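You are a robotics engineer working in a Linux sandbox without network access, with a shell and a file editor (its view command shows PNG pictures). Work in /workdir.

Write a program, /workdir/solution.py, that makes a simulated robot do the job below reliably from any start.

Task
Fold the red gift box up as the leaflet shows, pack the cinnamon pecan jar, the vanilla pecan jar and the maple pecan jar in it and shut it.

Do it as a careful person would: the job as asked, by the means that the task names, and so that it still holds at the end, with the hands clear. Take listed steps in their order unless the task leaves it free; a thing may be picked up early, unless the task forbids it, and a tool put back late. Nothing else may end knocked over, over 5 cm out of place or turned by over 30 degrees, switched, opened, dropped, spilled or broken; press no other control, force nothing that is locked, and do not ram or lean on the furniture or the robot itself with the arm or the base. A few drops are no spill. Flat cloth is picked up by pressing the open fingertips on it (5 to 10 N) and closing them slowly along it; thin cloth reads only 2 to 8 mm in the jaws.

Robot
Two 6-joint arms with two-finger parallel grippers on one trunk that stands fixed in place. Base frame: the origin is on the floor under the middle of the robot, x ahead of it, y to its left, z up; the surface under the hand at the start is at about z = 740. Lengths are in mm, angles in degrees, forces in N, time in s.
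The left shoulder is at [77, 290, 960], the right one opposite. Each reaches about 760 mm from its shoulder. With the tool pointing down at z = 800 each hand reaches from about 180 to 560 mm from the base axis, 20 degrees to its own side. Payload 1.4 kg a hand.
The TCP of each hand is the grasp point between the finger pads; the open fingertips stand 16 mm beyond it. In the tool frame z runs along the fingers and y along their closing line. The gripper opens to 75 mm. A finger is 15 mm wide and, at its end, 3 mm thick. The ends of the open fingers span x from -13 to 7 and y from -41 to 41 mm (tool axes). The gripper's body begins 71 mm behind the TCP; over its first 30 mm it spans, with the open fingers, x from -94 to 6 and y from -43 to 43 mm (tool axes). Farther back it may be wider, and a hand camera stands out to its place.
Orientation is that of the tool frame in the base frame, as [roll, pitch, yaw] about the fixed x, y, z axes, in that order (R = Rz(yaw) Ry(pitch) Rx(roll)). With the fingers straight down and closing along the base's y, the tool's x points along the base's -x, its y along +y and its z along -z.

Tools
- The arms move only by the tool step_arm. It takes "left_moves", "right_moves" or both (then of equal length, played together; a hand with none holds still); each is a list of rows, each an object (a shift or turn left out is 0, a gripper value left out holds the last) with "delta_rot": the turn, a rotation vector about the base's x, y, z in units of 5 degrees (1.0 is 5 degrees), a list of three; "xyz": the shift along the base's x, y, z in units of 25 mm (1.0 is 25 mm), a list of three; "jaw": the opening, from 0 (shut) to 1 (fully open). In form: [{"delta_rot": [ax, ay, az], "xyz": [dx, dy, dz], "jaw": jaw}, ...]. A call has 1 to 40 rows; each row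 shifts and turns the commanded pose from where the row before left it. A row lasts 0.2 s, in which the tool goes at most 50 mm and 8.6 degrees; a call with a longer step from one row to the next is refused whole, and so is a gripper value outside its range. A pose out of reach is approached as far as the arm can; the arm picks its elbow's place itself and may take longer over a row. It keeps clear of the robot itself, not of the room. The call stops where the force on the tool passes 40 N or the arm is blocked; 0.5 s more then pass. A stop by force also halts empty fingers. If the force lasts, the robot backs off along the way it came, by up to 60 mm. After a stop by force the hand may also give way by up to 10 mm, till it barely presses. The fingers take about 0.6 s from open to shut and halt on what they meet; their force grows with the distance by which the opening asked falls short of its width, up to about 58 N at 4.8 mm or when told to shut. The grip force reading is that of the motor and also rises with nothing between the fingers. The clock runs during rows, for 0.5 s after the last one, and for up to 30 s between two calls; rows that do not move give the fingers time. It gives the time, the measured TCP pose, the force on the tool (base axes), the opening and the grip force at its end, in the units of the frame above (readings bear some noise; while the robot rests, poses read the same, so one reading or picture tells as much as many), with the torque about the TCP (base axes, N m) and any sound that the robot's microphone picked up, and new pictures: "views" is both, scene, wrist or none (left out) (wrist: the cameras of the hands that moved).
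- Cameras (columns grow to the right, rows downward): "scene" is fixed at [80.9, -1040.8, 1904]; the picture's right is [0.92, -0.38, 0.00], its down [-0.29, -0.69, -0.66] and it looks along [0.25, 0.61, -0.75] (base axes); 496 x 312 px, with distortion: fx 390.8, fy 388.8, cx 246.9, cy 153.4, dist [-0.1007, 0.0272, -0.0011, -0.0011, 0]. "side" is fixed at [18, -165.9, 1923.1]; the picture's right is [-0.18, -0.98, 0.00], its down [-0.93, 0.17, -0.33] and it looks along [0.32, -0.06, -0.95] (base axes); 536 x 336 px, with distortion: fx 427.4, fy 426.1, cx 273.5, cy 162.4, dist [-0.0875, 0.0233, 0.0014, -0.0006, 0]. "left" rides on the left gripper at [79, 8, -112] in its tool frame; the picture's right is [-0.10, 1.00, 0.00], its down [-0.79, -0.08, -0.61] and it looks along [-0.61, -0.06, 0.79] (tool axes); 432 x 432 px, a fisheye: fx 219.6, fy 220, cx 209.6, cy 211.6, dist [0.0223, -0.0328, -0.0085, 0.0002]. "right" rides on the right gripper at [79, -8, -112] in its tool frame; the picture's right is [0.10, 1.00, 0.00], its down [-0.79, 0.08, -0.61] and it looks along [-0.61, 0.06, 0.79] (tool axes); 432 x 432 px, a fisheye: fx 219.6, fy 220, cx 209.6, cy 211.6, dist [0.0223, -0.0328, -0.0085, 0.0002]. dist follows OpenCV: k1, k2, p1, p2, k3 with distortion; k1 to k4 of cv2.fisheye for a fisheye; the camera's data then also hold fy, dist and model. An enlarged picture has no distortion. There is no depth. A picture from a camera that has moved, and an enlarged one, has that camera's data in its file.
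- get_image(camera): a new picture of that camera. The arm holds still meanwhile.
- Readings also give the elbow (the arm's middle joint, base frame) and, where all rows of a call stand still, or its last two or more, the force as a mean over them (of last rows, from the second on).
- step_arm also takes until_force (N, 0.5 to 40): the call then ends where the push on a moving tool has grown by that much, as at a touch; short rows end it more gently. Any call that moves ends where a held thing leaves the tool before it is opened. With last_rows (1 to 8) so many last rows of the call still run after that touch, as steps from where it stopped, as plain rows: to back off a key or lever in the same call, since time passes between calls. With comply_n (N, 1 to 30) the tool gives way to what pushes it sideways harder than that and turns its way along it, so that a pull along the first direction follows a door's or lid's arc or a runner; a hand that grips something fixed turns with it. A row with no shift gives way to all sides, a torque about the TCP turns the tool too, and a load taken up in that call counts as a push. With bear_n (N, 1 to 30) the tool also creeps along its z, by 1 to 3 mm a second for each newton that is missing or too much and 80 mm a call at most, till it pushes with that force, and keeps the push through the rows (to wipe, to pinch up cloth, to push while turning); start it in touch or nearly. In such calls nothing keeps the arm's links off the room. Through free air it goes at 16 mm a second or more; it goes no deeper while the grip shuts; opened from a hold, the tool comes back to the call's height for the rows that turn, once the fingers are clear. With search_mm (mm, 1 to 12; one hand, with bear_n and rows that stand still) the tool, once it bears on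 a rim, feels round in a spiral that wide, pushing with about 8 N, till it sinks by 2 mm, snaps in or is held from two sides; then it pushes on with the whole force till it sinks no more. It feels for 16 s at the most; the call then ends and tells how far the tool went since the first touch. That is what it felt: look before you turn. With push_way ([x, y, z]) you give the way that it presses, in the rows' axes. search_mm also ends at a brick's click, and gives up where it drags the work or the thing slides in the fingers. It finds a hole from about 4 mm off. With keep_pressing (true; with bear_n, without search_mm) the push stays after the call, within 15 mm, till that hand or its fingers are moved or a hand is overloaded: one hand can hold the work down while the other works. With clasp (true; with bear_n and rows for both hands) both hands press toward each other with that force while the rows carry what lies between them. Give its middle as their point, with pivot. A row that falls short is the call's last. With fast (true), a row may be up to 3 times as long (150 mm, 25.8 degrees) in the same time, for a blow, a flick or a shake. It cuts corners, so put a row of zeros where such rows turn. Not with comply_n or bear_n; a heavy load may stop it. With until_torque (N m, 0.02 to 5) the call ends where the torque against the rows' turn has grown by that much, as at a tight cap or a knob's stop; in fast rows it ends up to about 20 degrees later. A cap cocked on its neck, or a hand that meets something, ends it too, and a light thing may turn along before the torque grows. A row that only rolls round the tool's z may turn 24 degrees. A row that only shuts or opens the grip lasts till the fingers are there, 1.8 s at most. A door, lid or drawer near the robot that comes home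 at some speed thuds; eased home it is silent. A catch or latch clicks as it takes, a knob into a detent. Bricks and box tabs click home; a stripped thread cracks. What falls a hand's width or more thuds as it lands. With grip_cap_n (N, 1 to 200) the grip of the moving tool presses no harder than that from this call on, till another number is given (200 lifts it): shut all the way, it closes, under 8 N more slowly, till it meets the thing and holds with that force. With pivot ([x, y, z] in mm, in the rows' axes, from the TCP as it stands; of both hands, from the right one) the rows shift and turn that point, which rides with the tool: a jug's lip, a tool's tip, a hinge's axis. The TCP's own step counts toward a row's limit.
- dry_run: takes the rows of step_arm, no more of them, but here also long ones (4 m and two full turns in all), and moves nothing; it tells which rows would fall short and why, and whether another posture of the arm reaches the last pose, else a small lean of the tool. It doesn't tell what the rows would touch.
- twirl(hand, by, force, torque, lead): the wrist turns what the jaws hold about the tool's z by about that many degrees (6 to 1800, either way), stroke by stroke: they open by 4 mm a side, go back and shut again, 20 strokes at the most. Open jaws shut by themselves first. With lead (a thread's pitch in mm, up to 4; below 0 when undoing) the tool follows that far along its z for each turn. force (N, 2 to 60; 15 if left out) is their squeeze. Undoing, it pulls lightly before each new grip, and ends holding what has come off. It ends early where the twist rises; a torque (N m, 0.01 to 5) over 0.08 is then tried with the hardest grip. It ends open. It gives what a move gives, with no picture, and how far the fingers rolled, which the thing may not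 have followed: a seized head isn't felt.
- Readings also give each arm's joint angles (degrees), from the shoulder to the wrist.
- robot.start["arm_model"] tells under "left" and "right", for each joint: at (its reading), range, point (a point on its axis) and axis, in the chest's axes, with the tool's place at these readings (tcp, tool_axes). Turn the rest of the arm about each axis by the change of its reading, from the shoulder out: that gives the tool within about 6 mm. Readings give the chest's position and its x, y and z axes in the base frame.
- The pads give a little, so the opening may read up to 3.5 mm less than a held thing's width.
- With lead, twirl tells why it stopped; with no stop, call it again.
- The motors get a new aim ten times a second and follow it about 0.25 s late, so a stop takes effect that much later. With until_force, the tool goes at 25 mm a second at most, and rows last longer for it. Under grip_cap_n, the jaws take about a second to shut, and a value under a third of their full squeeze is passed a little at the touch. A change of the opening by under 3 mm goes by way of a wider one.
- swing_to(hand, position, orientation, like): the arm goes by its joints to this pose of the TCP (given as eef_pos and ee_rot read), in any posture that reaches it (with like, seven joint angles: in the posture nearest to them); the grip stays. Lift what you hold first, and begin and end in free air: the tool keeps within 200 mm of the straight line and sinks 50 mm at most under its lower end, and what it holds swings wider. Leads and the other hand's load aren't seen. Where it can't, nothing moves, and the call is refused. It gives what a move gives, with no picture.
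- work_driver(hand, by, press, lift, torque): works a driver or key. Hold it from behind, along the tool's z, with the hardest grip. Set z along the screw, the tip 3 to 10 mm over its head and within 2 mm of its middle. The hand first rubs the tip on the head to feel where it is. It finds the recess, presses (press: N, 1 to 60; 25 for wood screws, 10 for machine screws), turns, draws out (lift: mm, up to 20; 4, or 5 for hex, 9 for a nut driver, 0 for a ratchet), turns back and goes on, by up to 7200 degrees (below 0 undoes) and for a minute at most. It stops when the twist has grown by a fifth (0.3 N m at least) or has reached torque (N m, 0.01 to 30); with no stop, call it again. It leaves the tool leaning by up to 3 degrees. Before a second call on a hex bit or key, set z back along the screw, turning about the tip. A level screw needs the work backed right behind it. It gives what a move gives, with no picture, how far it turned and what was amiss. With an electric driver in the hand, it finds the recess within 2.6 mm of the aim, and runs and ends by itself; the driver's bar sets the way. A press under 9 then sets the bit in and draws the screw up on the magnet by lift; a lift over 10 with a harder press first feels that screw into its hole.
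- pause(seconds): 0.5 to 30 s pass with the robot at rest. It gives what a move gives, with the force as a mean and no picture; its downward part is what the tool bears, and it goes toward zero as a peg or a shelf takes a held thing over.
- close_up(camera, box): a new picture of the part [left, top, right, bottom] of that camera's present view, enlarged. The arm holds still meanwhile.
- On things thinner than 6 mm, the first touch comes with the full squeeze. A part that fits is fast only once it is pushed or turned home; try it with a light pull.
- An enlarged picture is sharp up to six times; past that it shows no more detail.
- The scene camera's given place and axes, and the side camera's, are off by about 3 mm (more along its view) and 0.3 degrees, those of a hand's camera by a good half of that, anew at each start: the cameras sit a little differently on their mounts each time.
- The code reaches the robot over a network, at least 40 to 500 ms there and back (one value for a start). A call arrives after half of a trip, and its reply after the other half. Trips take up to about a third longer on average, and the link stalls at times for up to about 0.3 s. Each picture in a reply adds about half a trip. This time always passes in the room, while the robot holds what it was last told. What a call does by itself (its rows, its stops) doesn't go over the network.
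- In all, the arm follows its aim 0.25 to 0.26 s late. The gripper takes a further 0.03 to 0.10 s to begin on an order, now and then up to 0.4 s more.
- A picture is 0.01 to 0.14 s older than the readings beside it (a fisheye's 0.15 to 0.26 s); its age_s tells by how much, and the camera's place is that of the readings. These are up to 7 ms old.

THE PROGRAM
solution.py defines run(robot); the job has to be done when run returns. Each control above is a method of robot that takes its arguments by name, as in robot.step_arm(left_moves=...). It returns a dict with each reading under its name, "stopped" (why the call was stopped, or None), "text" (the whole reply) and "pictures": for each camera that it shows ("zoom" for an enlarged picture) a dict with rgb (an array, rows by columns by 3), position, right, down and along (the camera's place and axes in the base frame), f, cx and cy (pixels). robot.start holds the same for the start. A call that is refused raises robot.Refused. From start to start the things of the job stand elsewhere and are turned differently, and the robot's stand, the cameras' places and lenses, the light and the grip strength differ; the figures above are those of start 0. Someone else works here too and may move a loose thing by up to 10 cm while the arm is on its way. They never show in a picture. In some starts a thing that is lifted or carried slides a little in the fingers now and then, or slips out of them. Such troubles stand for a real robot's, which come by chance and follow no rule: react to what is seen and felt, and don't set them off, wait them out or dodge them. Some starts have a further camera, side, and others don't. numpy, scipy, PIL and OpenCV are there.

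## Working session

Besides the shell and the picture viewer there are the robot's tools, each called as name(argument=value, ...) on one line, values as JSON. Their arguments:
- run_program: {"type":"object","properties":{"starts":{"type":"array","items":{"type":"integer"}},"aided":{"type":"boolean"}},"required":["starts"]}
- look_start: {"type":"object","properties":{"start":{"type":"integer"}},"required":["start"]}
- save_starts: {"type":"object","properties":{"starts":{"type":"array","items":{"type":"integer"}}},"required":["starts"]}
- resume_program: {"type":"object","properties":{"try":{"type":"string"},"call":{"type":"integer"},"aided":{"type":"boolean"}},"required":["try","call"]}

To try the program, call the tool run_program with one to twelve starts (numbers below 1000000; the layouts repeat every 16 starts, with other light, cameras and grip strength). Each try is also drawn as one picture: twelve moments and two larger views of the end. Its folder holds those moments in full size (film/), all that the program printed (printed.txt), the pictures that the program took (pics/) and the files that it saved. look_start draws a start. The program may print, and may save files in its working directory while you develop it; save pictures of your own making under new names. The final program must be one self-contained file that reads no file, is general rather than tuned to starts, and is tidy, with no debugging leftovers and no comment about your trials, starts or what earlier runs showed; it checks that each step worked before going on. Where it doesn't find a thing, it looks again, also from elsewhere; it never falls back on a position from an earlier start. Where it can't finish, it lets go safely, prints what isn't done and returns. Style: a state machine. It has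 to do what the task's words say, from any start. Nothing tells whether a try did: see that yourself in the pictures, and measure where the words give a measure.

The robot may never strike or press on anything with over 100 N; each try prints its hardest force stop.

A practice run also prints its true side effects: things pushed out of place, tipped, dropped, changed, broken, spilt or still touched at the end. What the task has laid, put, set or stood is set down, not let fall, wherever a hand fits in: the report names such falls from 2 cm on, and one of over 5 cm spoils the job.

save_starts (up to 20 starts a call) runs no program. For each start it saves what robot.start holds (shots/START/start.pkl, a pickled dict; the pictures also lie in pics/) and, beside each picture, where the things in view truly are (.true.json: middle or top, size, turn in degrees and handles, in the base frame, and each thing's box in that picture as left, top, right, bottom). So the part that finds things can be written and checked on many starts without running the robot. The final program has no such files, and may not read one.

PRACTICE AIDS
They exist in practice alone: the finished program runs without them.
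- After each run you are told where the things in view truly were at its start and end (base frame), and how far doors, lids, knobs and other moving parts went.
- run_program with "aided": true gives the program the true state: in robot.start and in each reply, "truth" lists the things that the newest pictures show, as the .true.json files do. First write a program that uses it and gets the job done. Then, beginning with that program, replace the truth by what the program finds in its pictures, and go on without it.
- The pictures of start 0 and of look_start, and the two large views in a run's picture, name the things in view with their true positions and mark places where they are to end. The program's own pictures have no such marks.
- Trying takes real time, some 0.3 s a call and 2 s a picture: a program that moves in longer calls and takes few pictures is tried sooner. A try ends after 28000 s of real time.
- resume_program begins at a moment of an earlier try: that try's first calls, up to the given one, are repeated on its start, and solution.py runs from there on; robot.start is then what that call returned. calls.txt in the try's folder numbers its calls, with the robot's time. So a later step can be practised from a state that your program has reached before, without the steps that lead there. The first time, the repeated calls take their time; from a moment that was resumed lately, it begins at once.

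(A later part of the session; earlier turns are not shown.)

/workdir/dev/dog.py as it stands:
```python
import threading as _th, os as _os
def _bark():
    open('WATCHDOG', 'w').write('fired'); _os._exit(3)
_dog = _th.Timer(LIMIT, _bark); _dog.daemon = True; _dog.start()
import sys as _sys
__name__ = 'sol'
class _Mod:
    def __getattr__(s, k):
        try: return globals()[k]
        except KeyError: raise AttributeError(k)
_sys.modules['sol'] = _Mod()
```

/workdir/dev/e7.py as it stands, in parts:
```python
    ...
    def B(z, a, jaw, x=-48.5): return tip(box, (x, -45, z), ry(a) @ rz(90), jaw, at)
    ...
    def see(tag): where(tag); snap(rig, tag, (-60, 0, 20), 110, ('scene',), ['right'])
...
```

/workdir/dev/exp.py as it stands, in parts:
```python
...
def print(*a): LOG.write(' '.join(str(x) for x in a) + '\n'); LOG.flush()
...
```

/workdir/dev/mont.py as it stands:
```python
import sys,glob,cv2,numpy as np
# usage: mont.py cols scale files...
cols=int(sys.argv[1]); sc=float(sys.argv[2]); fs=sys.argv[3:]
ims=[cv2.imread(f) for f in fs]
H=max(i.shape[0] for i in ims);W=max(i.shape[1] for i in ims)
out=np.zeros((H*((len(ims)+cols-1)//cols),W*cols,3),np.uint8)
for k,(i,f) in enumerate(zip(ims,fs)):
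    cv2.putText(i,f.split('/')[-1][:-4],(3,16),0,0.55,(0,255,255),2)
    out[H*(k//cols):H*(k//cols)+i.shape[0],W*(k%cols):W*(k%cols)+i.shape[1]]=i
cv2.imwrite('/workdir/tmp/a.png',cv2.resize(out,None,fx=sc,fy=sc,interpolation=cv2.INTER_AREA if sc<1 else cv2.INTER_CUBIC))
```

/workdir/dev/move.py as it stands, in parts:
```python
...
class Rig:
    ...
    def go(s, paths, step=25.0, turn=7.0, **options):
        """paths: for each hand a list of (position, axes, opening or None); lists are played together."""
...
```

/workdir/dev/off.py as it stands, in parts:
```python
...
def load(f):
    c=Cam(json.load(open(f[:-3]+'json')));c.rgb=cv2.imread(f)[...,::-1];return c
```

View /workdir/tmp/a.png

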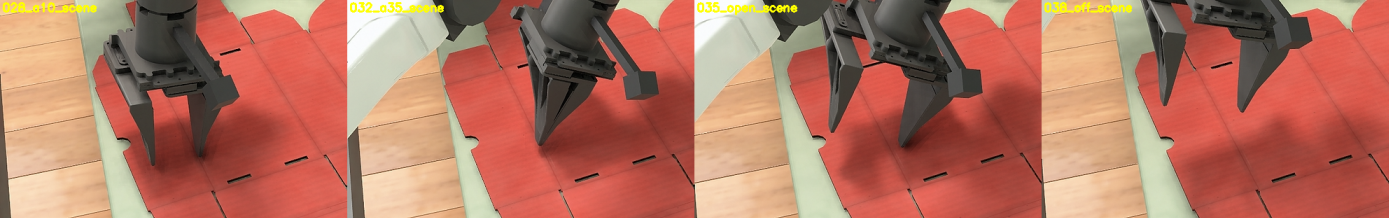

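```bash
cd /workdir; ls; ls dev; wc -l dev/*.py; cat mk.sh show.sh
```

```text
__pycache__
dev
mk.sh
pics
runs
shots
show.sh
solution.py
start0
tmp
base.py
cal1.py
cal2.py
dog.py
e1.py
e2.py
e3.py
e4.py
e5.py
e6.py
e7.py
exp.py
model.py
mont.py
move.py
off.py
see.py
   73 dev/base.py
   43 dev/cal1.py
   23 dev/cal2.py
   11 dev/dog.py
   26 dev/e1.py
   31 dev/e2.py
   15 dev/e3.py
   17 dev/e4.py
   18 dev/e5.py
   20 dev/e6.py
   25 dev/e7.py
   54 dev/exp.py
   58 dev/model.py
   10 dev/mont.py
   85 dev/move.py
    5 dev/off.py
   66 dev/see.py
  580 total
#!/bin/bash
# mk.sh seconds files...
L=$1; shift
(sed "s/LIMIT/$L/" /workdir/dev/dog.py; for f in "$@"; do cat /workdir/dev/$f.py; done) > /workdir/solution.py; python3 -m py_compile /workdir/solution.py; date
#!/bin/bash
# show.sh cols scale glob
cd /workdir; d=$(ls -d runs/* | tail -1); date; echo $d; grep -v '^cal' $d/log.txt | cut -c1-220 | tail -${N:-70}; [ -n "$1" ] && python3 dev/mont.py $1 $2 $d/${3:-[0-9]*}.png
```

```bash
cd /workdir; cat dev/dog.py dev/base.py dev/model.py dev/see.py
```

```text
import threading as _th, os as _os
def _bark():
    open('WATCHDOG', 'w').write('fired'); _os._exit(3)
_dog = _th.Timer(LIMIT, _bark); _dog.daemon = True; _dog.start()
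import sys as _sys
__name__ = 'sol'
class _Mod:
    def __getattr__(s, k):
        try: return globals()[k]
        except KeyError: raise AttributeError(k)
_sys.modules['sol'] = _Mod()
import numpy as np, cv2, pickle, time
from scipy.spatial.transform import Rotation as Rot
from scipy.optimize import least_squares

HANDS = ('left', 'right')
DOWN = np.diag([-1.0, 1.0, -1.0])
def rv(v): return Rot.from_rotvec(np.radians(np.asarray(v, float))).as_matrix()
def rx(a): return rv([a, 0, 0])
def ry(a): return rv([0, a, 0])
def rz(a): return rv([0, 0, a])
def logr(R): return np.degrees(Rot.from_matrix(R).as_rotvec())
def unit(v): v = np.asarray(v, float); return v / np.linalg.norm(v)
def V(*a): return np.array(a, float)
def read_pose(r, h):
    return np.array(r[h + '_eef_pos'], float), Rot.from_euler('xyz', r[h + '_ee_rot'], degrees=True).as_matrix()

class Cam:
    def __init__(s, p):
        s.rgb = p.get('rgb'); s.pos = np.array(p['position'], float)
        R = np.array([p['right'], p['down'], p['along']], float).T
        u, _, vt = np.linalg.svd(R); s.R = u @ vt
        s.f = V(p['f'], p.get('fy', p['f'])); s.c = V(p['cx'], p['cy'])
        s.model = p.get('model'); s.dist = np.array(p.get('dist', np.zeros(5)), float)
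    def pix(s, d):
        if s.model == 'fisheye':
            r = np.hypot(d[..., 0], d[..., 1]) + 1e-9; t = np.minimum(np.arctan2(r, d[..., 2]), 1.35); k = s.dist; t2 = t * t
            td = t * (1 + t2 * (k[0] + t2 * (k[1] + t2 * (k[2] + t2 * k[3]))))
            return d[..., :2] * (td / r)[..., None] * s.f + s.c
        z = np.maximum(d[..., 2], 1e-3); x = d[..., 0] / z; y = d[..., 1] / z
        if s.model:
            k1, k2, p1, p2, k3 = s.dist; r2 = np.minimum(x * x + y * y, 2.5); g = 1 + r2 * (k1 + r2 * (k2 + r2 * k3))
            x, y = x * g + 2 * p1 * x * y + p2 * (r2 + 2 * x * x), y * g + p1 * (r2 + 2 * y * y) + 2 * p2 * x * y
        return np.stack([x, y], -1) * s.f + s.c
    def project(s, P): return s.pix((np.asarray(P, float) - s.pos) @ s.R)
    def dirs(s, uv):
        uv = np.asarray(uv, float); n = (uv - s.c) / s.f
        if s.model == 'fisheye':
            td = np.linalg.norm(n, axis=-1) + 1e-9; t = td.copy(); k = s.dist
            for _ in range(12):
                t2 = np.minimum(t * t, 1.8); t = td / (1 + t2 * (k[0] + t2 * (k[1] + t2 * (k[2] + t2 * k[3]))))
            return np.concatenate([n * (np.sin(t) / td)[..., None], np.cos(t)[..., None]], -1)
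        d = np.concatenate([n, np.ones(n.shape[:-1] + (1,))], -1)
        if s.model:
            for _ in range(10): d[..., :2] += (uv - s.pix(d)) / s.f
        return d / np.linalg.norm(d, axis=-1, keepdims=True)
    def rays(s, uv): return s.dirs(uv) @ s.R.T
    def on_plane(s, uv, z):
        d = s.rays(uv); return s.pos + d * ((z - s.pos[2]) / d[..., 2])[..., None]

def axrot(a, deg):
    t = np.radians(deg); K = np.array([[0, -a[2], a[1]], [a[2], 0, -a[0]], [-a[1], a[0], 0]])
    return np.eye(3) + np.sin(t) * K + (1 - np.cos(t)) * K @ K
class Arm:
    J = [0, 1, 3, 4, 5, 6]
    def __init__(s, m, chest=(0, 0, 960)):
        s.at = np.array(m['at'])[s.J]; s.range = np.array(m['range'])[s.J]
        s.point = np.array(m['point'])[s.J] + chest; s.axis = np.array([unit(m['axis'][j]) for j in s.J])
        s.tcp = np.array(m['tcp']) + chest; u, _, vt = np.linalg.svd(np.array(m['tool_axes']).T); s.R0 = u @ vt
    def fk(s, q):
        R = np.eye(3); t = np.zeros(3); P = []; A = []
        for i in range(6):
            P.append(R @ s.point[i] + t); A.append(R @ s.axis[i])
            Q = axrot(s.axis[i], q[i] - s.at[i]); t = t + R @ (s.point[i] - Q @ s.point[i]); R = R @ Q
        return R @ s.tcp + t, R @ s.R0, np.array(P), np.array(A)
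    def ik(s, p, R, q=None):
        q = (s.at if q is None else q).copy()
        for _ in range(60):
            p0, R0, P, A = s.fk(q); e = np.r_[p - p0, 200 * np.radians(logr(R @ R0.T))]
            if np.linalg.norm(e) < 0.05: break
            Jm = np.vstack([np.cross(A, p0 - P).T, 200 * A.T])
            dq = np.degrees(np.linalg.solve(Jm.T @ Jm + 30 * np.eye(6), Jm.T @ e)); dq *= min(1, 20 / max(np.abs(dq).max(), 1e-9))
            q = np.clip(q + dq, s.range[:, 0], s.range[:, 1])
        return q, np.linalg.norm(e)
TABLE = 740.0
def _panels():
    def both(half): return half + [(x, -y) for x, y in half[::-1]]
    P = {'base': (None, None, None, both([(-56.5, 103.2), (56.5, 103.2)])),
         'front': ('base', (-56.5, 0), (-1, 0), both([(-56.5, 100.7), (-121.7, 100.7), (-121.7, 11), (-116.2, 9.5), (-112.2, 5.5), (-110.7, 0.5)])),
         'back': ('base', (56.5, 0), (1, 0), both([(56.5, 100.7), (121.7, 100.7)])),
         'lid': ('back', (121.7, 0), (1, 0), both([(121.7, 92.5), (231.6, 92.5)])),
         'flap': ('lid', (231.6, 0), (1, 0), both([(231.6, 87.7), (266, 87.7), (275.2, 85.9), (283, 80.7), (288.2, 72.9), (290, 63.7)]))}
    ear = [(60, 100), (60, 148), (64, 152), (103.5, 152), (118, 127), (119.5, 100)]
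    for k, s in (('L', 1), ('R', -1)):
        def side(poly): return [(x, s * y) for x, y in poly]
        P['outer' + k] = ('base', (0, s * 103.2), (0, s), side([(-56.5, 103.2), (-58, 109), (-58, 168.6), (58, 168.6), (58, 109), (56.5, 103.2)]))
        P['top' + k] = ('outer' + k, (0, s * 168.2), (0, s), side([(-53.7, 168.2), (-53.7, 175.1), (53.7, 175.1), (53.7, 168.2)]))
        P['inner' + k] = ('top' + k, (0, s * 175.1), (0, s), side([(-53.7, 175.1), (-51, 238.2), (51, 238.2), (53.7, 175.1)]))
        P['fear' + k] = ('front', (0, s * 100), (0, s), side([(-x, y) for x, y in ear]))
        P['bear' + k] = ('back', (0, s * 100), (0, s), side(ear))
        P['wing' + k] = ('lid', (0, s * 92), (0, s), side([(124.5, 92), (125.5, 103), (129, 113), (135, 123), (144, 132), (171, 148), (205, 148), (224.5, 92)]))
    return P
PANELS = _panels()
CREASES = [n for n in PANELS if n != 'base']

def frames(ang):
    """Each panel's (R, t): flat sheet coordinates (z = 0 mid-card) to box coordinates (z = 0 on the table)."""
    F = {'base': (np.eye(3), V(0, 0, 1.5))}
    for n in CREASES:
        par, h, o, _ = PANELS[n]; R, t = F[par]; h = V(h[0], h[1], 0)
        Q = axrot((o[1], -o[0], 0), ang.get(n, 0.0)); F[n] = (R @ Q, t + R @ (h - Q @ h))
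    return F

def _samples(gap=5.0):
    idx, pts, nrm = [], [], []
    for i, (n, (_, _, _, poly)) in enumerate(PANELS.items()):
        poly = np.array(poly, float); sg = np.sign(cv2.contourArea(poly.astype('f4'), True))
        for a, b in zip(poly, np.roll(poly, -1, 0)):
            L = np.linalg.norm(b - a); k = int(round(L / gap)); d = (b - a) / L
            for t in (np.arange(k) + .5) / max(k, 1):
                idx.append(i); pts.append(np.r_[a + t * (b - a), 0]); nrm.append([sg * d[1], -sg * d[0], 0])
    return np.array(idx), np.array(pts), np.array(nrm)
S_IDX, S_PTS, S_NRM = _samples()
def _masks():
    M = np.zeros((len(PANELS), 900, 1000), np.uint8)
    for m, (_, _, _, poly) in zip(M, PANELS.values()):
        cv2.fillPoly(m, [np.round((np.array(poly)[:, ::-1] + (250, 140)) * 2).astype('i4')], 1)
    return M
MASKS = _masks()
def inside(i, xy):
    return MASKS[i][np.clip(np.round((xy[..., 0] + 140) * 2), 0, 899).astype(int), np.clip(np.round((xy[..., 1] + 250) * 2), 0, 999).astype(int)] > 0
def first_hit(F, eye, D):
    """Distance along each unit ray D from eye (box coordinates) to the first panel."""
    best = np.full(len(D), np.inf)
    for i, (R, t) in enumerate(F.values()):
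        e = (eye - t) @ R; d = D @ R; k = (np.sign(e[2]) * 1.5 - e[2]) / (d[:, 2] + 1e-12)
        best = np.where((k > 0) & (k < best) & inside(i, e[:2] + k[:, None] * d[:, :2]), k, best)
    return best
def redness(rgb):
    a = rgb.astype('f4'); c = a[..., 0] - 2 * a[..., 1] + a[..., 2]
    return c, c / (a.sum(-1) + 30)
def sample(img, uv): return cv2.remap(img, uv[..., 0].astype('f4'), uv[..., 1].astype('f4'), cv2.INTER_LINEAR, borderMode=cv2.BORDER_REPLICATE)
class Box:
    """Where the box lies and how far each crease is folded."""
    def __init__(s, x, y, yaw, ang=None):
        s.x, s.y, s.yaw = x, y, yaw; s.ang = dict.fromkeys(CREASES, 0.0); s.ang.update(ang or {})
    @property
    def R(s): return rz(s.yaw)
    @property
    def t(s): return V(s.x, s.y, TABLE)
    def world(s, p): return np.asarray(p, float) @ s.R.T + s.t
    def local(s, p): return (np.asarray(p, float) - s.t) @ s.R
    def vec(s): return np.r_[s.x, s.y, s.yaw, [s.ang[n] for n in CREASES]]
    @staticmethod
    def of(v): return Box(v[0], v[1], v[2], dict(zip(CREASES, v[3:])))
    def placed(s):
        F = frames(s.ang); Rb = axrot((0, 0, 1), s.yaw)
        return Rb @ np.array([f[0] for f in F.values()]), np.array([f[1] for f in F.values()]) @ Rb.T + s.t

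def put(placed, idx, pts): return np.einsum('nij,nj->ni', placed[0][idx], pts) + placed[1][idx]

def outline_matches(cam, box, rad):
    """Points of the box's outline in this view, each with the red-to-background edge found near it."""
    pl = box.placed(); F = frames(box.ang); eye = box.local(cam.pos)
    face = np.sign(((cam.pos - pl[1]) * pl[0][:, :, 2]).sum(1))
    pts = S_PTS + np.outer(face[S_IDX], (0, 0, 1.5))
    u = cam.project(put(pl, S_IDX, pts)); t = cam.project(put(pl, S_IDX, pts + np.cross(S_NRM, (0, 0, 1)))) - u
    n = np.c_[t[:, 1], -t[:, 0]] / (np.linalg.norm(t, axis=1)[:, None] + 1e-9)
    n *= np.sign(((cam.project(put(pl, S_IDX, pts + S_NRM)) - u) * n).sum(1))[:, None]
    H, W = cam.rgb.shape[:2]
    ok = (u > 4).all(1) & (u < (W - 5, H - 5)).all(1) & ((put(pl, S_IDX, pts) - cam.pos) @ cam.R[:, 2] > 20)
    if cam.model == 'fisheye': ok &= np.linalg.norm(u - cam.c, axis=1) < 215
    i = np.flatnonzero(ok)
    for px in (1.5, 4):
        i = i[np.isinf(first_hit(F, eye, cam.rays(u[i] + px * n[i]) @ box.R))]
    if not len(i): return i, pts[i], u[i], n[i], 0
    u, n = u[i], n[i]
    if not hasattr(cam, 'red'): cam.red = redness(cam.rgb) + (cam.rgb[..., 1].astype('f4'),)
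    ks = np.arange(-rad - 2.5, rad + 2.51, .5); L = u[:, None] + ks[None, :, None] * n[:, None]
    C, rho, G = (sample(im, L) for im in cam.red)
    good = (rho[:, :-10] > .17) & (rho[:, 10:] < .08) & (G[:, 10:] > np.maximum(G[:, :-10] * 1.2, 70))
    k = np.argmax(np.where(good, (rho[:, 3:-7] - rho[:, 7:-3]) - np.abs(ks[5:-5]) * .002, -9), 1); j = np.arange(len(k)); ok = good[j, k]
    Wn = np.stack([C[j, k + m] for m in range(11)], 1); d = np.maximum(Wn[:, :-1] - Wn[:, 1:], 0) ** 2 + 1e-6
    off = ks[k] + (d * (np.arange(10) * .5 + .25)).sum(1) / d.sum(1)
    return S_IDX[i[ok]], pts[i[ok]], (u + n * off[:, None])[ok], n[ok], len(i)

def fit_box(cams, box, sd_box, sd_cams, radii=(12, 8, 5, 3, 3)):
    """Refines the box, and the cameras in place, from the outline. Returns the box, its spread, the cameras' covariances and the matches per view."""
    nb = 3 + len(CREASES); x0 = np.r_[box.vec(), np.zeros(6 * len(cams))]; x = x0.copy()
    sd = np.r_[sd_box, np.ravel([[a] * 3 + [b] * 3 for a, b in sd_cams])]; free = np.flatnonzero(sd > 0)
    home = [(c.pos.copy(), c.R.copy()) for c in cams]
    def set_cams(x):
        for k, c in enumerate(cams):
            c.pos = home[k][0] + x[nb + 6 * k:nb + 6 * k + 3]; c.R = rv(x[nb + 6 * k + 3:nb + 6 * k + 6]) @ home[k][1]
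    def resid(x):
        set_cams(x); pl = Box.of(x[:nb]).placed()
        return np.concatenate([((c.project(put(pl, m[0], m[1])) - m[2]) * m[3]).sum(1) for c, m in zip(cams, M)])
    for rad in radii:
        set_cams(x); M = [outline_matches(c, Box.of(x[:nb]), rad) for c in cams]
        r0 = resid(x); J = np.stack([(resid(x + .01 * (np.arange(len(x)) == k)) - r0) / .01 for k in free], 1); dx = np.zeros(len(free))
        for it in range(8):
            w = 1 / (1 + ((r0 + J @ dx) / (rad / (1 + .7 * it))) ** 2) / (rad / 3) ** 2
            A = J.T @ (J * w[:, None]) + np.diag(sd[free] ** -2.0)
            dx = np.linalg.solve(A, -J.T @ (w * r0) - (x - x0)[free] / sd[free] ** 2)
        x[free] += dx
    r = np.abs(resid(x)); cov = np.zeros((len(x), len(x))); cov[np.ix_(free, free)] = np.linalg.inv(A)
    hits = [int((p < 1.5).sum()) for p in np.split(r, np.cumsum([len(m[0]) for m in M])[:-1])]
    return Box.of(x[:nb]), np.sqrt(np.diag(cov))[:nb], [cov[nb + 6 * k:nb + 6 * k + 6, nb + 6 * k:nb + 6 * k + 6] for k in range(len(cams))], hits
```

```bash
cd /workdir; cat dev/move.py dev/exp.py dev/e7.py
```

```text
class Hand:
    """One arm: its kinematics, its calibration and the pose it was last sent to."""
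    PRIOR = V(1.5, 1.5, 1.5, 4, 4, 4, 15, 15, 15, 1.5, 1.5)
    def __init__(s, name, start):
        s.name = name; s.arm = Arm(start['arm_model'][name], start['chest position'])
        s.info = np.diag(s.PRIOR ** -2.0); s.sum = s.info @ np.r_[np.zeros(9), 1, 1.5]; s.cal = np.zeros(11)
        s.jaw = start[name + '_opening']; s.nudge = np.zeros(3); s.update(start); s.rebase()
    def update(s, r):
        s.read = read_pose(r, s.name); s.q = np.array(r[s.name + '_joint angles'])[Arm.J]
        s.force = np.array(r[s.name + '_force']); s.opening = r[s.name + '_opening']
    def rebase(s):
        s.cmd = s.read; s.aim = s.pose(); s.bias = np.zeros(6)
    def sag(s, q):
        p, R, P, A = s.arm.fk(q); com = p + R @ V(-44, 0, -130)
        return V(*[0.0069 * A[j] @ np.cross(com - P[j], (0, 0, -1)) for j in (3, 4)])
    def offsets(s, q): return s.cal[:6] + np.r_[0, 0, 0, s.cal[9:] * s.sag(q), 0]
    def pose(s):
        q = s.arm.ik(*s.read, s.q)[0]; p0, R0 = s.arm.fk(q)[:2]; p, R = s.arm.fk(q + s.offsets(q))[:2]
        return s.read[0] + p - p0 + s.cal[6:9] + s.nudge, R @ R0.T @ s.read[1]
    def to_read(s, p, R, q):
        p = p - s.cal[6:9] - s.nudge; off = s.offsets(q); s.arm.range += off[:, None]
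        qt, miss = s.arm.ik(p, R, q + off); s.arm.range -= off[:, None]
        q = qt - s.offsets(qt); pr, Rr = s.arm.fk(q)[:2]
        return pr, Rr, q, miss
    def camera(s, pic):
        c = Cam(pic); p, R = s.pose(); Q = R @ s.read[1].T
        c.pos = p + Q @ (c.pos - s.read[0]); c.R = Q @ c.R; return c
    def learn(s, before, cam, cov):
        p, R = s.pose(); w = logr(cam.R @ before.R.T); seen = cam.pos + rv(w) @ (p - before.pos)
        p0, _, P, A = s.arm.fk(s.q + s.offsets(s.q)); J = np.vstack([np.radians(np.cross(A, p0 - P).T), A.T])
        X = np.c_[J, np.eye(6)[:, :3], J[:, 3:5] * s.sag(s.q)]; err = np.r_[seen - p + s.nudge, w]
        W = np.linalg.inv(np.diag(V(1, 1, 1, .25, .25, .25) ** 2) + cov)
        s.info += X.T @ W @ X; s.sum += X.T @ W @ (err + X @ s.cal); s.cal = np.linalg.solve(s.info, s.sum)
        s.aim = s.pose(); s.bias = np.r_[s.cmd[0] - s.read[0], logr(s.cmd[1] @ s.read[1].T)]
        return err

class Rig:
    """Both arms, moved along paths of true poses."""
    def __init__(s, robot):
        s.robot = robot; s.r = robot.start; s.hands = {h: Hand(h, s.r) for h in HANDS}; s.calls = 0
    def take(s, r):
        s.r = r
        for h in s.hands.values(): h.update(r)
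    def go(s, paths, step=25.0, turn=7.0, **options):
        """paths: for each hand a list of (position, axes, opening or None); lists are played together."""
        count = max(len(p) for p in paths.values())
        paths = {h: list(p) + [p[-1]] * (count - len(p)) for h, p in paths.items()}
        rows = {h: [] for h in paths}; q = {h: s.hands[h].q for h in paths}
        for k in range(count):
            legs = {h: (s.hands[h].aim, p[k][0] - s.hands[h].aim[0], logr(p[k][1] @ s.hands[h].aim[1].T)) for h, p in paths.items()}
            n = int(max(max(np.linalg.norm(d) / step, np.linalg.norm(w) / turn) for _, d, w in legs.values()) + .999) or 1
            for name, ((p0, R0), d, w) in legs.items():
                h = s.hands[name]; j0 = h.jaw; j1 = j0 if paths[name][k][2] is None else paths[name][k][2]
                for t in np.arange(1, n + 1) / n:
                    h.aim = p0 + t * d, rv(t * w) @ R0; h.jaw = j0 + t * (j1 - j0)
                    p, R, q[name], miss = h.to_read(*h.aim, q[name]); p = p + h.bias[:3]; R = rv(h.bias[3:]) @ R
                    if miss > 2: print('  REACH', name, round(miss, 1), q[name])
                    rows[name].append({'xyz': ((p - h.cmd[0]) / 25).tolist(), 'delta_rot': (logr(R @ h.cmd[1].T) / 5).tolist(), 'jaw': float(np.clip(h.jaw / 75, 0, 1))})
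                    h.cmd = p, R
        for k in range(0, len(next(iter(rows.values()))), 40):
            s.take(s.robot.step_arm(**{h + '_moves': r[k:k + 40] for h, r in rows.items()}, **options))
            if s.r['stopped'] or 'out of reach' in s.r['text']:
                pass
                for h in paths: s.hands[h].rebase()
                return False
        return True
    def settle(s, names, tol=0.7, tries=4):
        for _ in range(tries):
            todo = {}
            for name in names:
                h = s.hands[name]; p, R = h.pose(); err = np.r_[h.aim[0] - p, logr(h.aim[1] @ R.T)]
                if np.abs(err[:3]).max() > tol or np.abs(err[3:]).max() > 1:
                    h.bias += .8 * np.clip(err, -10, 10); todo[name] = [(*h.aim, None)]
            if not todo: return
            s.go(todo)
    def shift(s, moves, **options):
        return s.go({n: [(s.hands[n].aim[0] + d, s.hands[n].aim[1], None)] for n, d in moves.items()}, **options)
    def press(s, names, force):
        for _ in range(9):
            lack = {n: force - s.hands[n].force[2] for n in names}
            moves = {n: V(0, 0, -np.clip(f / 2.5, 1, 4)) for n, f in lack.items() if f > 1.5}
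            if not moves: return True
            s.shift(moves, step=2.5)
        return False
    def wrist(s, name): return s.hands[name].camera(s.robot.get_image(camera=name)['pictures'][name])
import copy
np.set_printoptions(precision=1, suppress=True, linewidth=200)
LOG = open('log.txt', 'w')
def print(*a): LOG.write(' '.join(str(x) for x in a) + '\n'); LOG.flush()
NAMES = {'front wall': 'front', 'back wall': 'back', 'lid': 'lid', 'tuck flap': 'flap'}
for _a, _b in (('left', 'L'), ('right', 'R')):
    NAMES.update({_a + ' ' + k: v + _b for k, v in {'outer wall': 'outer', 'wall top': 'top', 'inner wall': 'inner', 'front ear': 'fear', 'back ear': 'bear', 'lid wing': 'wing'}.items()})
class Spy:
    def __init__(s, robot): s._r = robot; s.start = robot.start; s.Refused = robot.Refused; s.n = 0; s.T = {}; s.note(robot.start)
    def note(s, r):
        for t in r.get('truth') or []: s.T[t['name']] = t
        for line in (r.get('text') or '').split('\n'):
            if line and not line.startswith(('taken', 'time', 'left_', 'right_', 'chest', 'left joints', 'right joints', 'truth')) and 'picture' not in line[:40] and 'times; it has' not in line: print('   >', s.n, line.replace('the force on the tool changed by as much as was asked', 'TOUCH').split('; the commanded')[0][:170])
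    def __getattr__(s, k):
        def f(**kw):
            r = getattr(s._r, k)(**kw); s.n += 1; s.note(r); return r
        return f
    def angles(s): return {NAMES[k[13:]]: t['now'] for k, t in s.T.items() if k[13:] in NAMES}
    def box(s):
        t = s.T['red gift box']; return Box(t['centre'][0], t['centre'][1], t['yaw'] + 90, s.angles())
def zoom(rig, name, P, half):
    c = rig.fixed[name]; u = c.project(P); w = half * c.f[0] / np.linalg.norm(P - c.pos); H, W = c.size
    return rig.robot.close_up(camera=name, box=[int(max(u[0] - w * 1.6, 0)), int(max(u[1] - w, 0)), int(min(u[0] + w * 1.6, W)), int(min(u[1] + w, H))])['pictures']['zoom']
def snap(rig, tag, P=None, half=170, cams=('scene', 'side'), wrists=()):
    sp = rig.robot; b = sp.box() if 'red gift box' in sp.T else rig.box; sp.T = {k: v for k, v in sp.T.items() if k[13:] not in NAMES}
    for c in cams:
        cv2.imwrite('%03d_%s_%s.png' % (sp.n, tag, c), zoom(rig, c, b.world((20, 0, 40) if P is None else P), half)['rgb'][..., ::-1])
    for h in wrists: cv2.imwrite('%03d_%s_%s.png' % (sp.n, tag, h), rig.wrist(h).rgb[:336, :, ::-1])
    b = sp.box(); t = sp.T['red gift box']
    print('#', sp.n, tag, 't', rig.r.get('time'), 'box', t['centre'], t['yaw'] + 90, t['tilt'], ' '.join('%s=%d' % (k, v) for k, v in sorted(sp.angles().items()) if abs(v) > .5))
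def tell(rig, tag, box, names=HANDS):
    for n in names:
        h = rig.hands[n]; p, R = h.pose()
        print('  ', rig.robot.n, tag, n[0], 'tip', box.local(p + 16 * R[:, 2]), 'err', (p + 16 * R[:, 2] - h.aim[0] - 16 * h.aim[1][:, 2]) @ box.R, 'F', h.force @ box.R, 'o', h.opening)
def keep(rig, name='state'):
    pickle.dump((rig.hands, rig.fixed, rig.box, rig.robot.n), open('%s.pkl' % name, 'wb')); print('KEEP', name, rig.robot.n)
def begin(robot, saved=None):
    sp = Spy(robot)
    if saved:
        rig = Rig.__new__(Rig); rig.robot = sp; rig.hands, rig.fixed, rig.box, sp.n = pickle.load(open('/workdir/runs/' + saved + '.pkl', 'rb')); rig.take(sp.pause(seconds=.5)); return rig
    rig = Rig(sp); rig.fixed = {k: Cam(v) for k, v in robot.start['pictures'].items() if k not in HANDS}
    for c in rig.fixed.values(): c.size = c.rgb.shape[:2]; c.rgb = None
    box = rig.box = sp.box()
    def look():
        for n, h in rig.hands.items():
            c = rig.wrist(n); c0 = copy.copy(c)
            _, _, cov, hits = fit_box([c], box, np.zeros(19), [(15, 5)], (30, 24, 16, 10, 6, 4, 3))
            if hits[0] > 80: print('cal', n, hits, h.learn(c0, c, cov[0]))
    for x, y, z, a, b_, c_ in ((330, 130, 900, 0, 0, 0), (330, 100, 830, -30, 0, -50), (400, 130, 830, -10, -30, 20), (280, 150, 830, 15, 15, -20), (330, 140, 830, 0, 0, -80)):
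        rig.go({n: [(V(x, sg * y + box.y / 2, z), rx(sg * a) @ ry(b_) @ rz(sg * c_) @ DOWN, 0)] for n, sg in (('left', 1), ('right', -1))}); look()
    for h in rig.hands.values(): print(h.cal)
    return rig
def tip(box, p, R, jaw=None, at=(0, 0, 16)):
    R = box.R @ R @ DOWN; return box.world(p) - R @ V(*at), R, jaw
def run(robot):
    rig = begin(robot, '009_start9/state'); box = rig.box; L, Rt = rig.hands['left'], rig.hands['right']
    at = (0, -39, 16)
    def B(z, a, jaw, x=-48.5): return tip(box, (x, -45, z), ry(a) @ rz(90), jaw, at)
    def where(t): p = box.local(Rt.pose()[0] + Rt.pose()[1] @ at); print('   tip', t, p, Rt.force @ box.R, Rt.opening, rig.r['right_gripper_force'], logr(box.R.T @ Rt.pose()[1] @ (rz(90) @ DOWN).T), rig.r['right_moment']); return p
    def see(tag): where(tag); snap(rig, tag, (-60, 0, 20), 110, ('scene',), ['right'])
    rig.go({'left': [tip(box, (-50, 330, 150), rz(0), 75)], 'right': [B(12, -2, 75)]})
    c = rig.wrist('right'); c0 = copy.copy(c); _, _, cov, hits = fit_box([c], box, np.zeros(19), [(5, 2)]); print(hits, Rt.learn(c0, c, cov[0]))
    rig.go({'right': [B(12, -2.5, 75)]}); rig.settle(['right'])
    rig.go({'right': [B(3, -2.5, 75)]}); rig.press(['right'], 24); z0 = box.local(Rt.aim[0] + Rt.aim[1] @ at)[2]; where('press')
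    Rt.jaw = 0; rig.go({'right': [B(z0, -2.5, 0)]}, grip_cap_n=14); where('squeeze')
    Rt.jaw = 55; rig.go({'right': [B(z0 - 1, 10, 55), B(z0 - 2, 40, 55)]}, turn=5); see('a40')
    rig.go({'right': [B(z0 + 10, 40, 75)]}); see('open')
    rig.go({'right': [B(z0 + 70, 25, 75)]}); see('off')
    keep(rig, 'front')
    a0 = rig.robot.angles().get('front', 5); box = rig.robot.box()
    if a0 < 8: return
    at = (0, 0, 16); R2 = ry(-35) @ rz(90)
    def arc(r, a, R): return tip(box, (-56.5 - r * np.cos(np.radians(a)), -60, r * np.sin(np.radians(a))), R, 0, at)
    rig.go({'left': [tip(box, (10, 85, 12), rz(-90), 30)], 'right': [arc(110, 35, R2), arc(75, 5, R2)]}); rig.settle(HANDS); rig.shift({'left': V(0, 0, -9)}); rig.press(['left'], 20)
    for top in (90, 125):
        rig.go({'right': [arc(55, a, R2 if a < 100 else ry(-15) @ rz(90)) for a in np.linspace(6, top, 7)]}, step=15); see('a%d' % top)
        rig.go({'right': [arc(55, a, R2) for a in np.linspace(top - 20, 10, 4)]}); see('rel%d' % top)
    rig.robot.pause(seconds=5); see('later')
    keep(rig, 'front2')
```

```bash
cd /workdir; ls tmp pics runs start0/pics; python3 - <<'E'
import json
d=json.load(open('shots/9/pics/000_scene.true.json'))
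print(json.dumps(d)[:5000])
E
```

```text
pics:

runs:
002_start2
003_start2
004_start2
005_start0
006_start0
007_start0
008_start0
009_start9
010_start9
011_start9
012_start9
013_start9
014_start9

start0/pics:
000_left.json
000_left.png
000_right.json
000_right.png
000_scene.json
000_scene.png
000_side.json
000_side.png

tmp:
a.png
all_left.png
all_right.png
all_scene.png
all_side.png
b.png
cal.pkl
f00.png
f01.png
f02.png
f03.png
f04.png
f05.png
f06.png
f07.png
f08.png
f09.png
f10.png
f11.png
f12.png
f13.png
f14.png
f15.png
f16.png
f17.png
f18.png
f19.png
f20.png
f21.png
f22.png
f23.png
f24.png
f25.png
{"time_s": 0.0, "things": [{"name": "red gift box", "centre": [388.0, 30.0, 741.0], "size": [206.0, 113.0, 3.0], "yaw": -82.0, "tilt": 0, "foot_top_z": [740.0, 743.0], "box": [177, 150, 233, 198]}, {"name": "cinnamon pecan jar", "centre": [518.0, 240.0, 761.0], "size": [48.0, 48.0, 43.0], "yaw": -59.0, "tilt": 0, "foot_top_z": [740.0, 783.0], "box": [220, 117, 233, 133]}, {"name": "red gift box inside", "top": [392.0, 31.0, 743.0], "size": [162.0, 86.0], "yaw": -82.0}, {"name": "vanilla pecan jar", "centre": [604.0, 217.0, 761.0], "size": [48.0, 48.0, 43.0], "yaw": 11.0, "tilt": 0, "foot_top_z": [740.0, 783.0], "box": [244, 117, 257, 133]}, {"name": "maple pecan jar", "centre": [361.0, -273.0, 761.0], "size": [48.0, 48.0, 43.0], "yaw": -90.0, "tilt": 0, "foot_top_z": [740.0, 783.0], "box": [208, 231, 228, 257]}, {"name": "red gift box right front ear", "centre": [319.0, -106.0, 741.0], "handles": [[325.0, -124.0, 741.0]], "moves": "turns", "axis": [-0.99, -0.14, 0.0], "pivot": [313.0, -81.0, 741.0], "now": -0.0, "shut_open": [90.0, 0.0], "box": [177, 198, 202, 215]}, {"name": "red gift box right outer wall", "centre": [407.0, -104.0, 741.0], "moves": "turns", "axis": [-0.99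, -0.14, 0.0], "pivot": [402.0, -72.0, 741.0], "now": -0.0, "shut_open": [90.0, 0.0], "box": [198, 187, 243, 214]}, {"name": "red gift box front wall", "centre": [300.0, 18.0, 741.0], "moves": "turns", "axis": [-0.14, 0.99, 0.0], "pivot": [332.0, 23.0, 741.0], "now": 0.0, "shut_open": [90.0, 0.0], "box": [159, 159, 197, 205]}, {"name": "red gift box right wall top", "centre": [412.0, -140.0, 741.0], "moves": "turns", "axis": [-0.99, -0.14, 0.0], "pivot": [411.0, -136.0, 741.0], "now": 0.0, "shut_open": [90.0, 0.0], "box": [207, 201, 243, 214]}, {"name": "red gift box right inner wall", "centre": [417.0, -175.0, 741.0], "handles": [[420.0, -199.0, 741.0]], "moves": "turns", "axis": [-0.99, -0.14, 0.0], "pivot": [412.0, -143.0, 741.0], "now": 0.0, "shut_open": [90.0, 0.0], "box": [207, 202, 251, 230]}, {"name": "red gift box right back ear", "centre": [492.0, -81.0, 741.0], "handles": [[491.0, -101.0, 741.0]], "moves": "turns", "axis": [-0.99, -0.14, 0.0], "pivot": [491.0, -56.0, 741.0], "now": 0.0, "shut_open": [90.0, 0.0], "box": [234, 180, 255, 197]}, {"name": "large flame ring", "centre": [355.0, 380.0, 749.0], "size": [58.0, 58.0, 18.0], "yaw": -81.0, "tilt": 0, "foot_top_z": [740.0, 758.0], "box": [169, 111, 177, 121]}, {"name": "red gift box back wall", "centre": [476.0, 43.0, 741.0], "moves": "turns", "axis": [0.14, -0.99, 0.0], "pivot": [444.0, 38.0, 741.0], "now": -0.0, "shut_open": [90.0, 0.0], "box": [210, 145, 252, 187]}, {"name": "red gift box left front ear", "centre": [284.0, 142.0, 741.0], "handles": [[285.0, 162.0, 741.0]], "moves": "turns", "axis": [0.99, 0.14, 0.0], "pivot": [285.0, 117.0, 741.0], "now": -0.0, "shut_open": [90.0, 0.0], "box": [158, 151, 176, 164]}, {"name": "red gift box left outer wall", "centre": [369.0, 165.0, 741.0], "moves": "turns",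 "axis": [0.99, 0.14, 0.0], "pivot": [374.0, 133.0, 741.0], "now": -0.0, "shut_open": [90.0, 0.0], "box": [172, 141, 209, 158]}, {"name": "red gift box right lid wing", "centre": [579.0, -60.0, 741.0], "handles": [[594.0, -82.0, 741.0]], "moves": "turns", "axis": [-0.99, -0.14, 0.0], "pivot": [574.0, -36.0, 741.0], "now": 0.0, "shut_open": [90.0, 0.0], "box": [252, 169, 284, 186]}]}
```

View /workdir/start0/pics/000_scene.png

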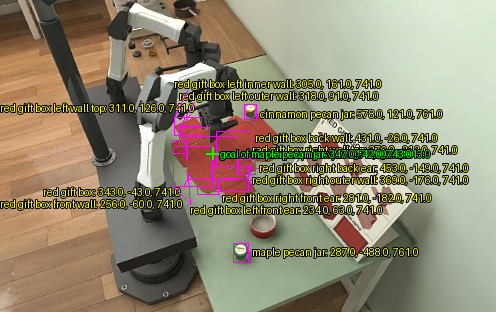

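```bash
cd /workdir; python3 - <<'E'
s=open('dev/move.py').read()
s=s.replace("""                    if miss > 2: print('  REACH', name, round(miss, 1), q[name])
""","""                    if miss > 2: print('  REACH', name, round(miss, 1), q[name])
                    if miss > 15: p, R = h.cmd
""")
open('dev/move.py','w').write(s)
s=open('dev/e7.py').read()
s=s.replace("Rt.jaw = 55; rig.go({'right': [B(z0 - 1, 10, 55), B(z0 - 2, 40, 55)]}, turn=5); see('a40')","Rt.jaw = 55; rig.go({'right': [B(z0 - 1, 12, 55)]}, turn=4); see('a12'); rig.go({'right': [B(z0 - 2, 31, 55)]}, turn=4); see('a31')")
s=s.replace("B(z0 + 10, 40, 75)","B(z0 + 10, 31, 75)")
s=s.replace("if a0 < 8: return","if a0 < 4: return")
open('dev/e7.py','w').write(s)
E
./mk.sh 600 base model see move exp e7
```

```text
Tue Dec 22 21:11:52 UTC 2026
```

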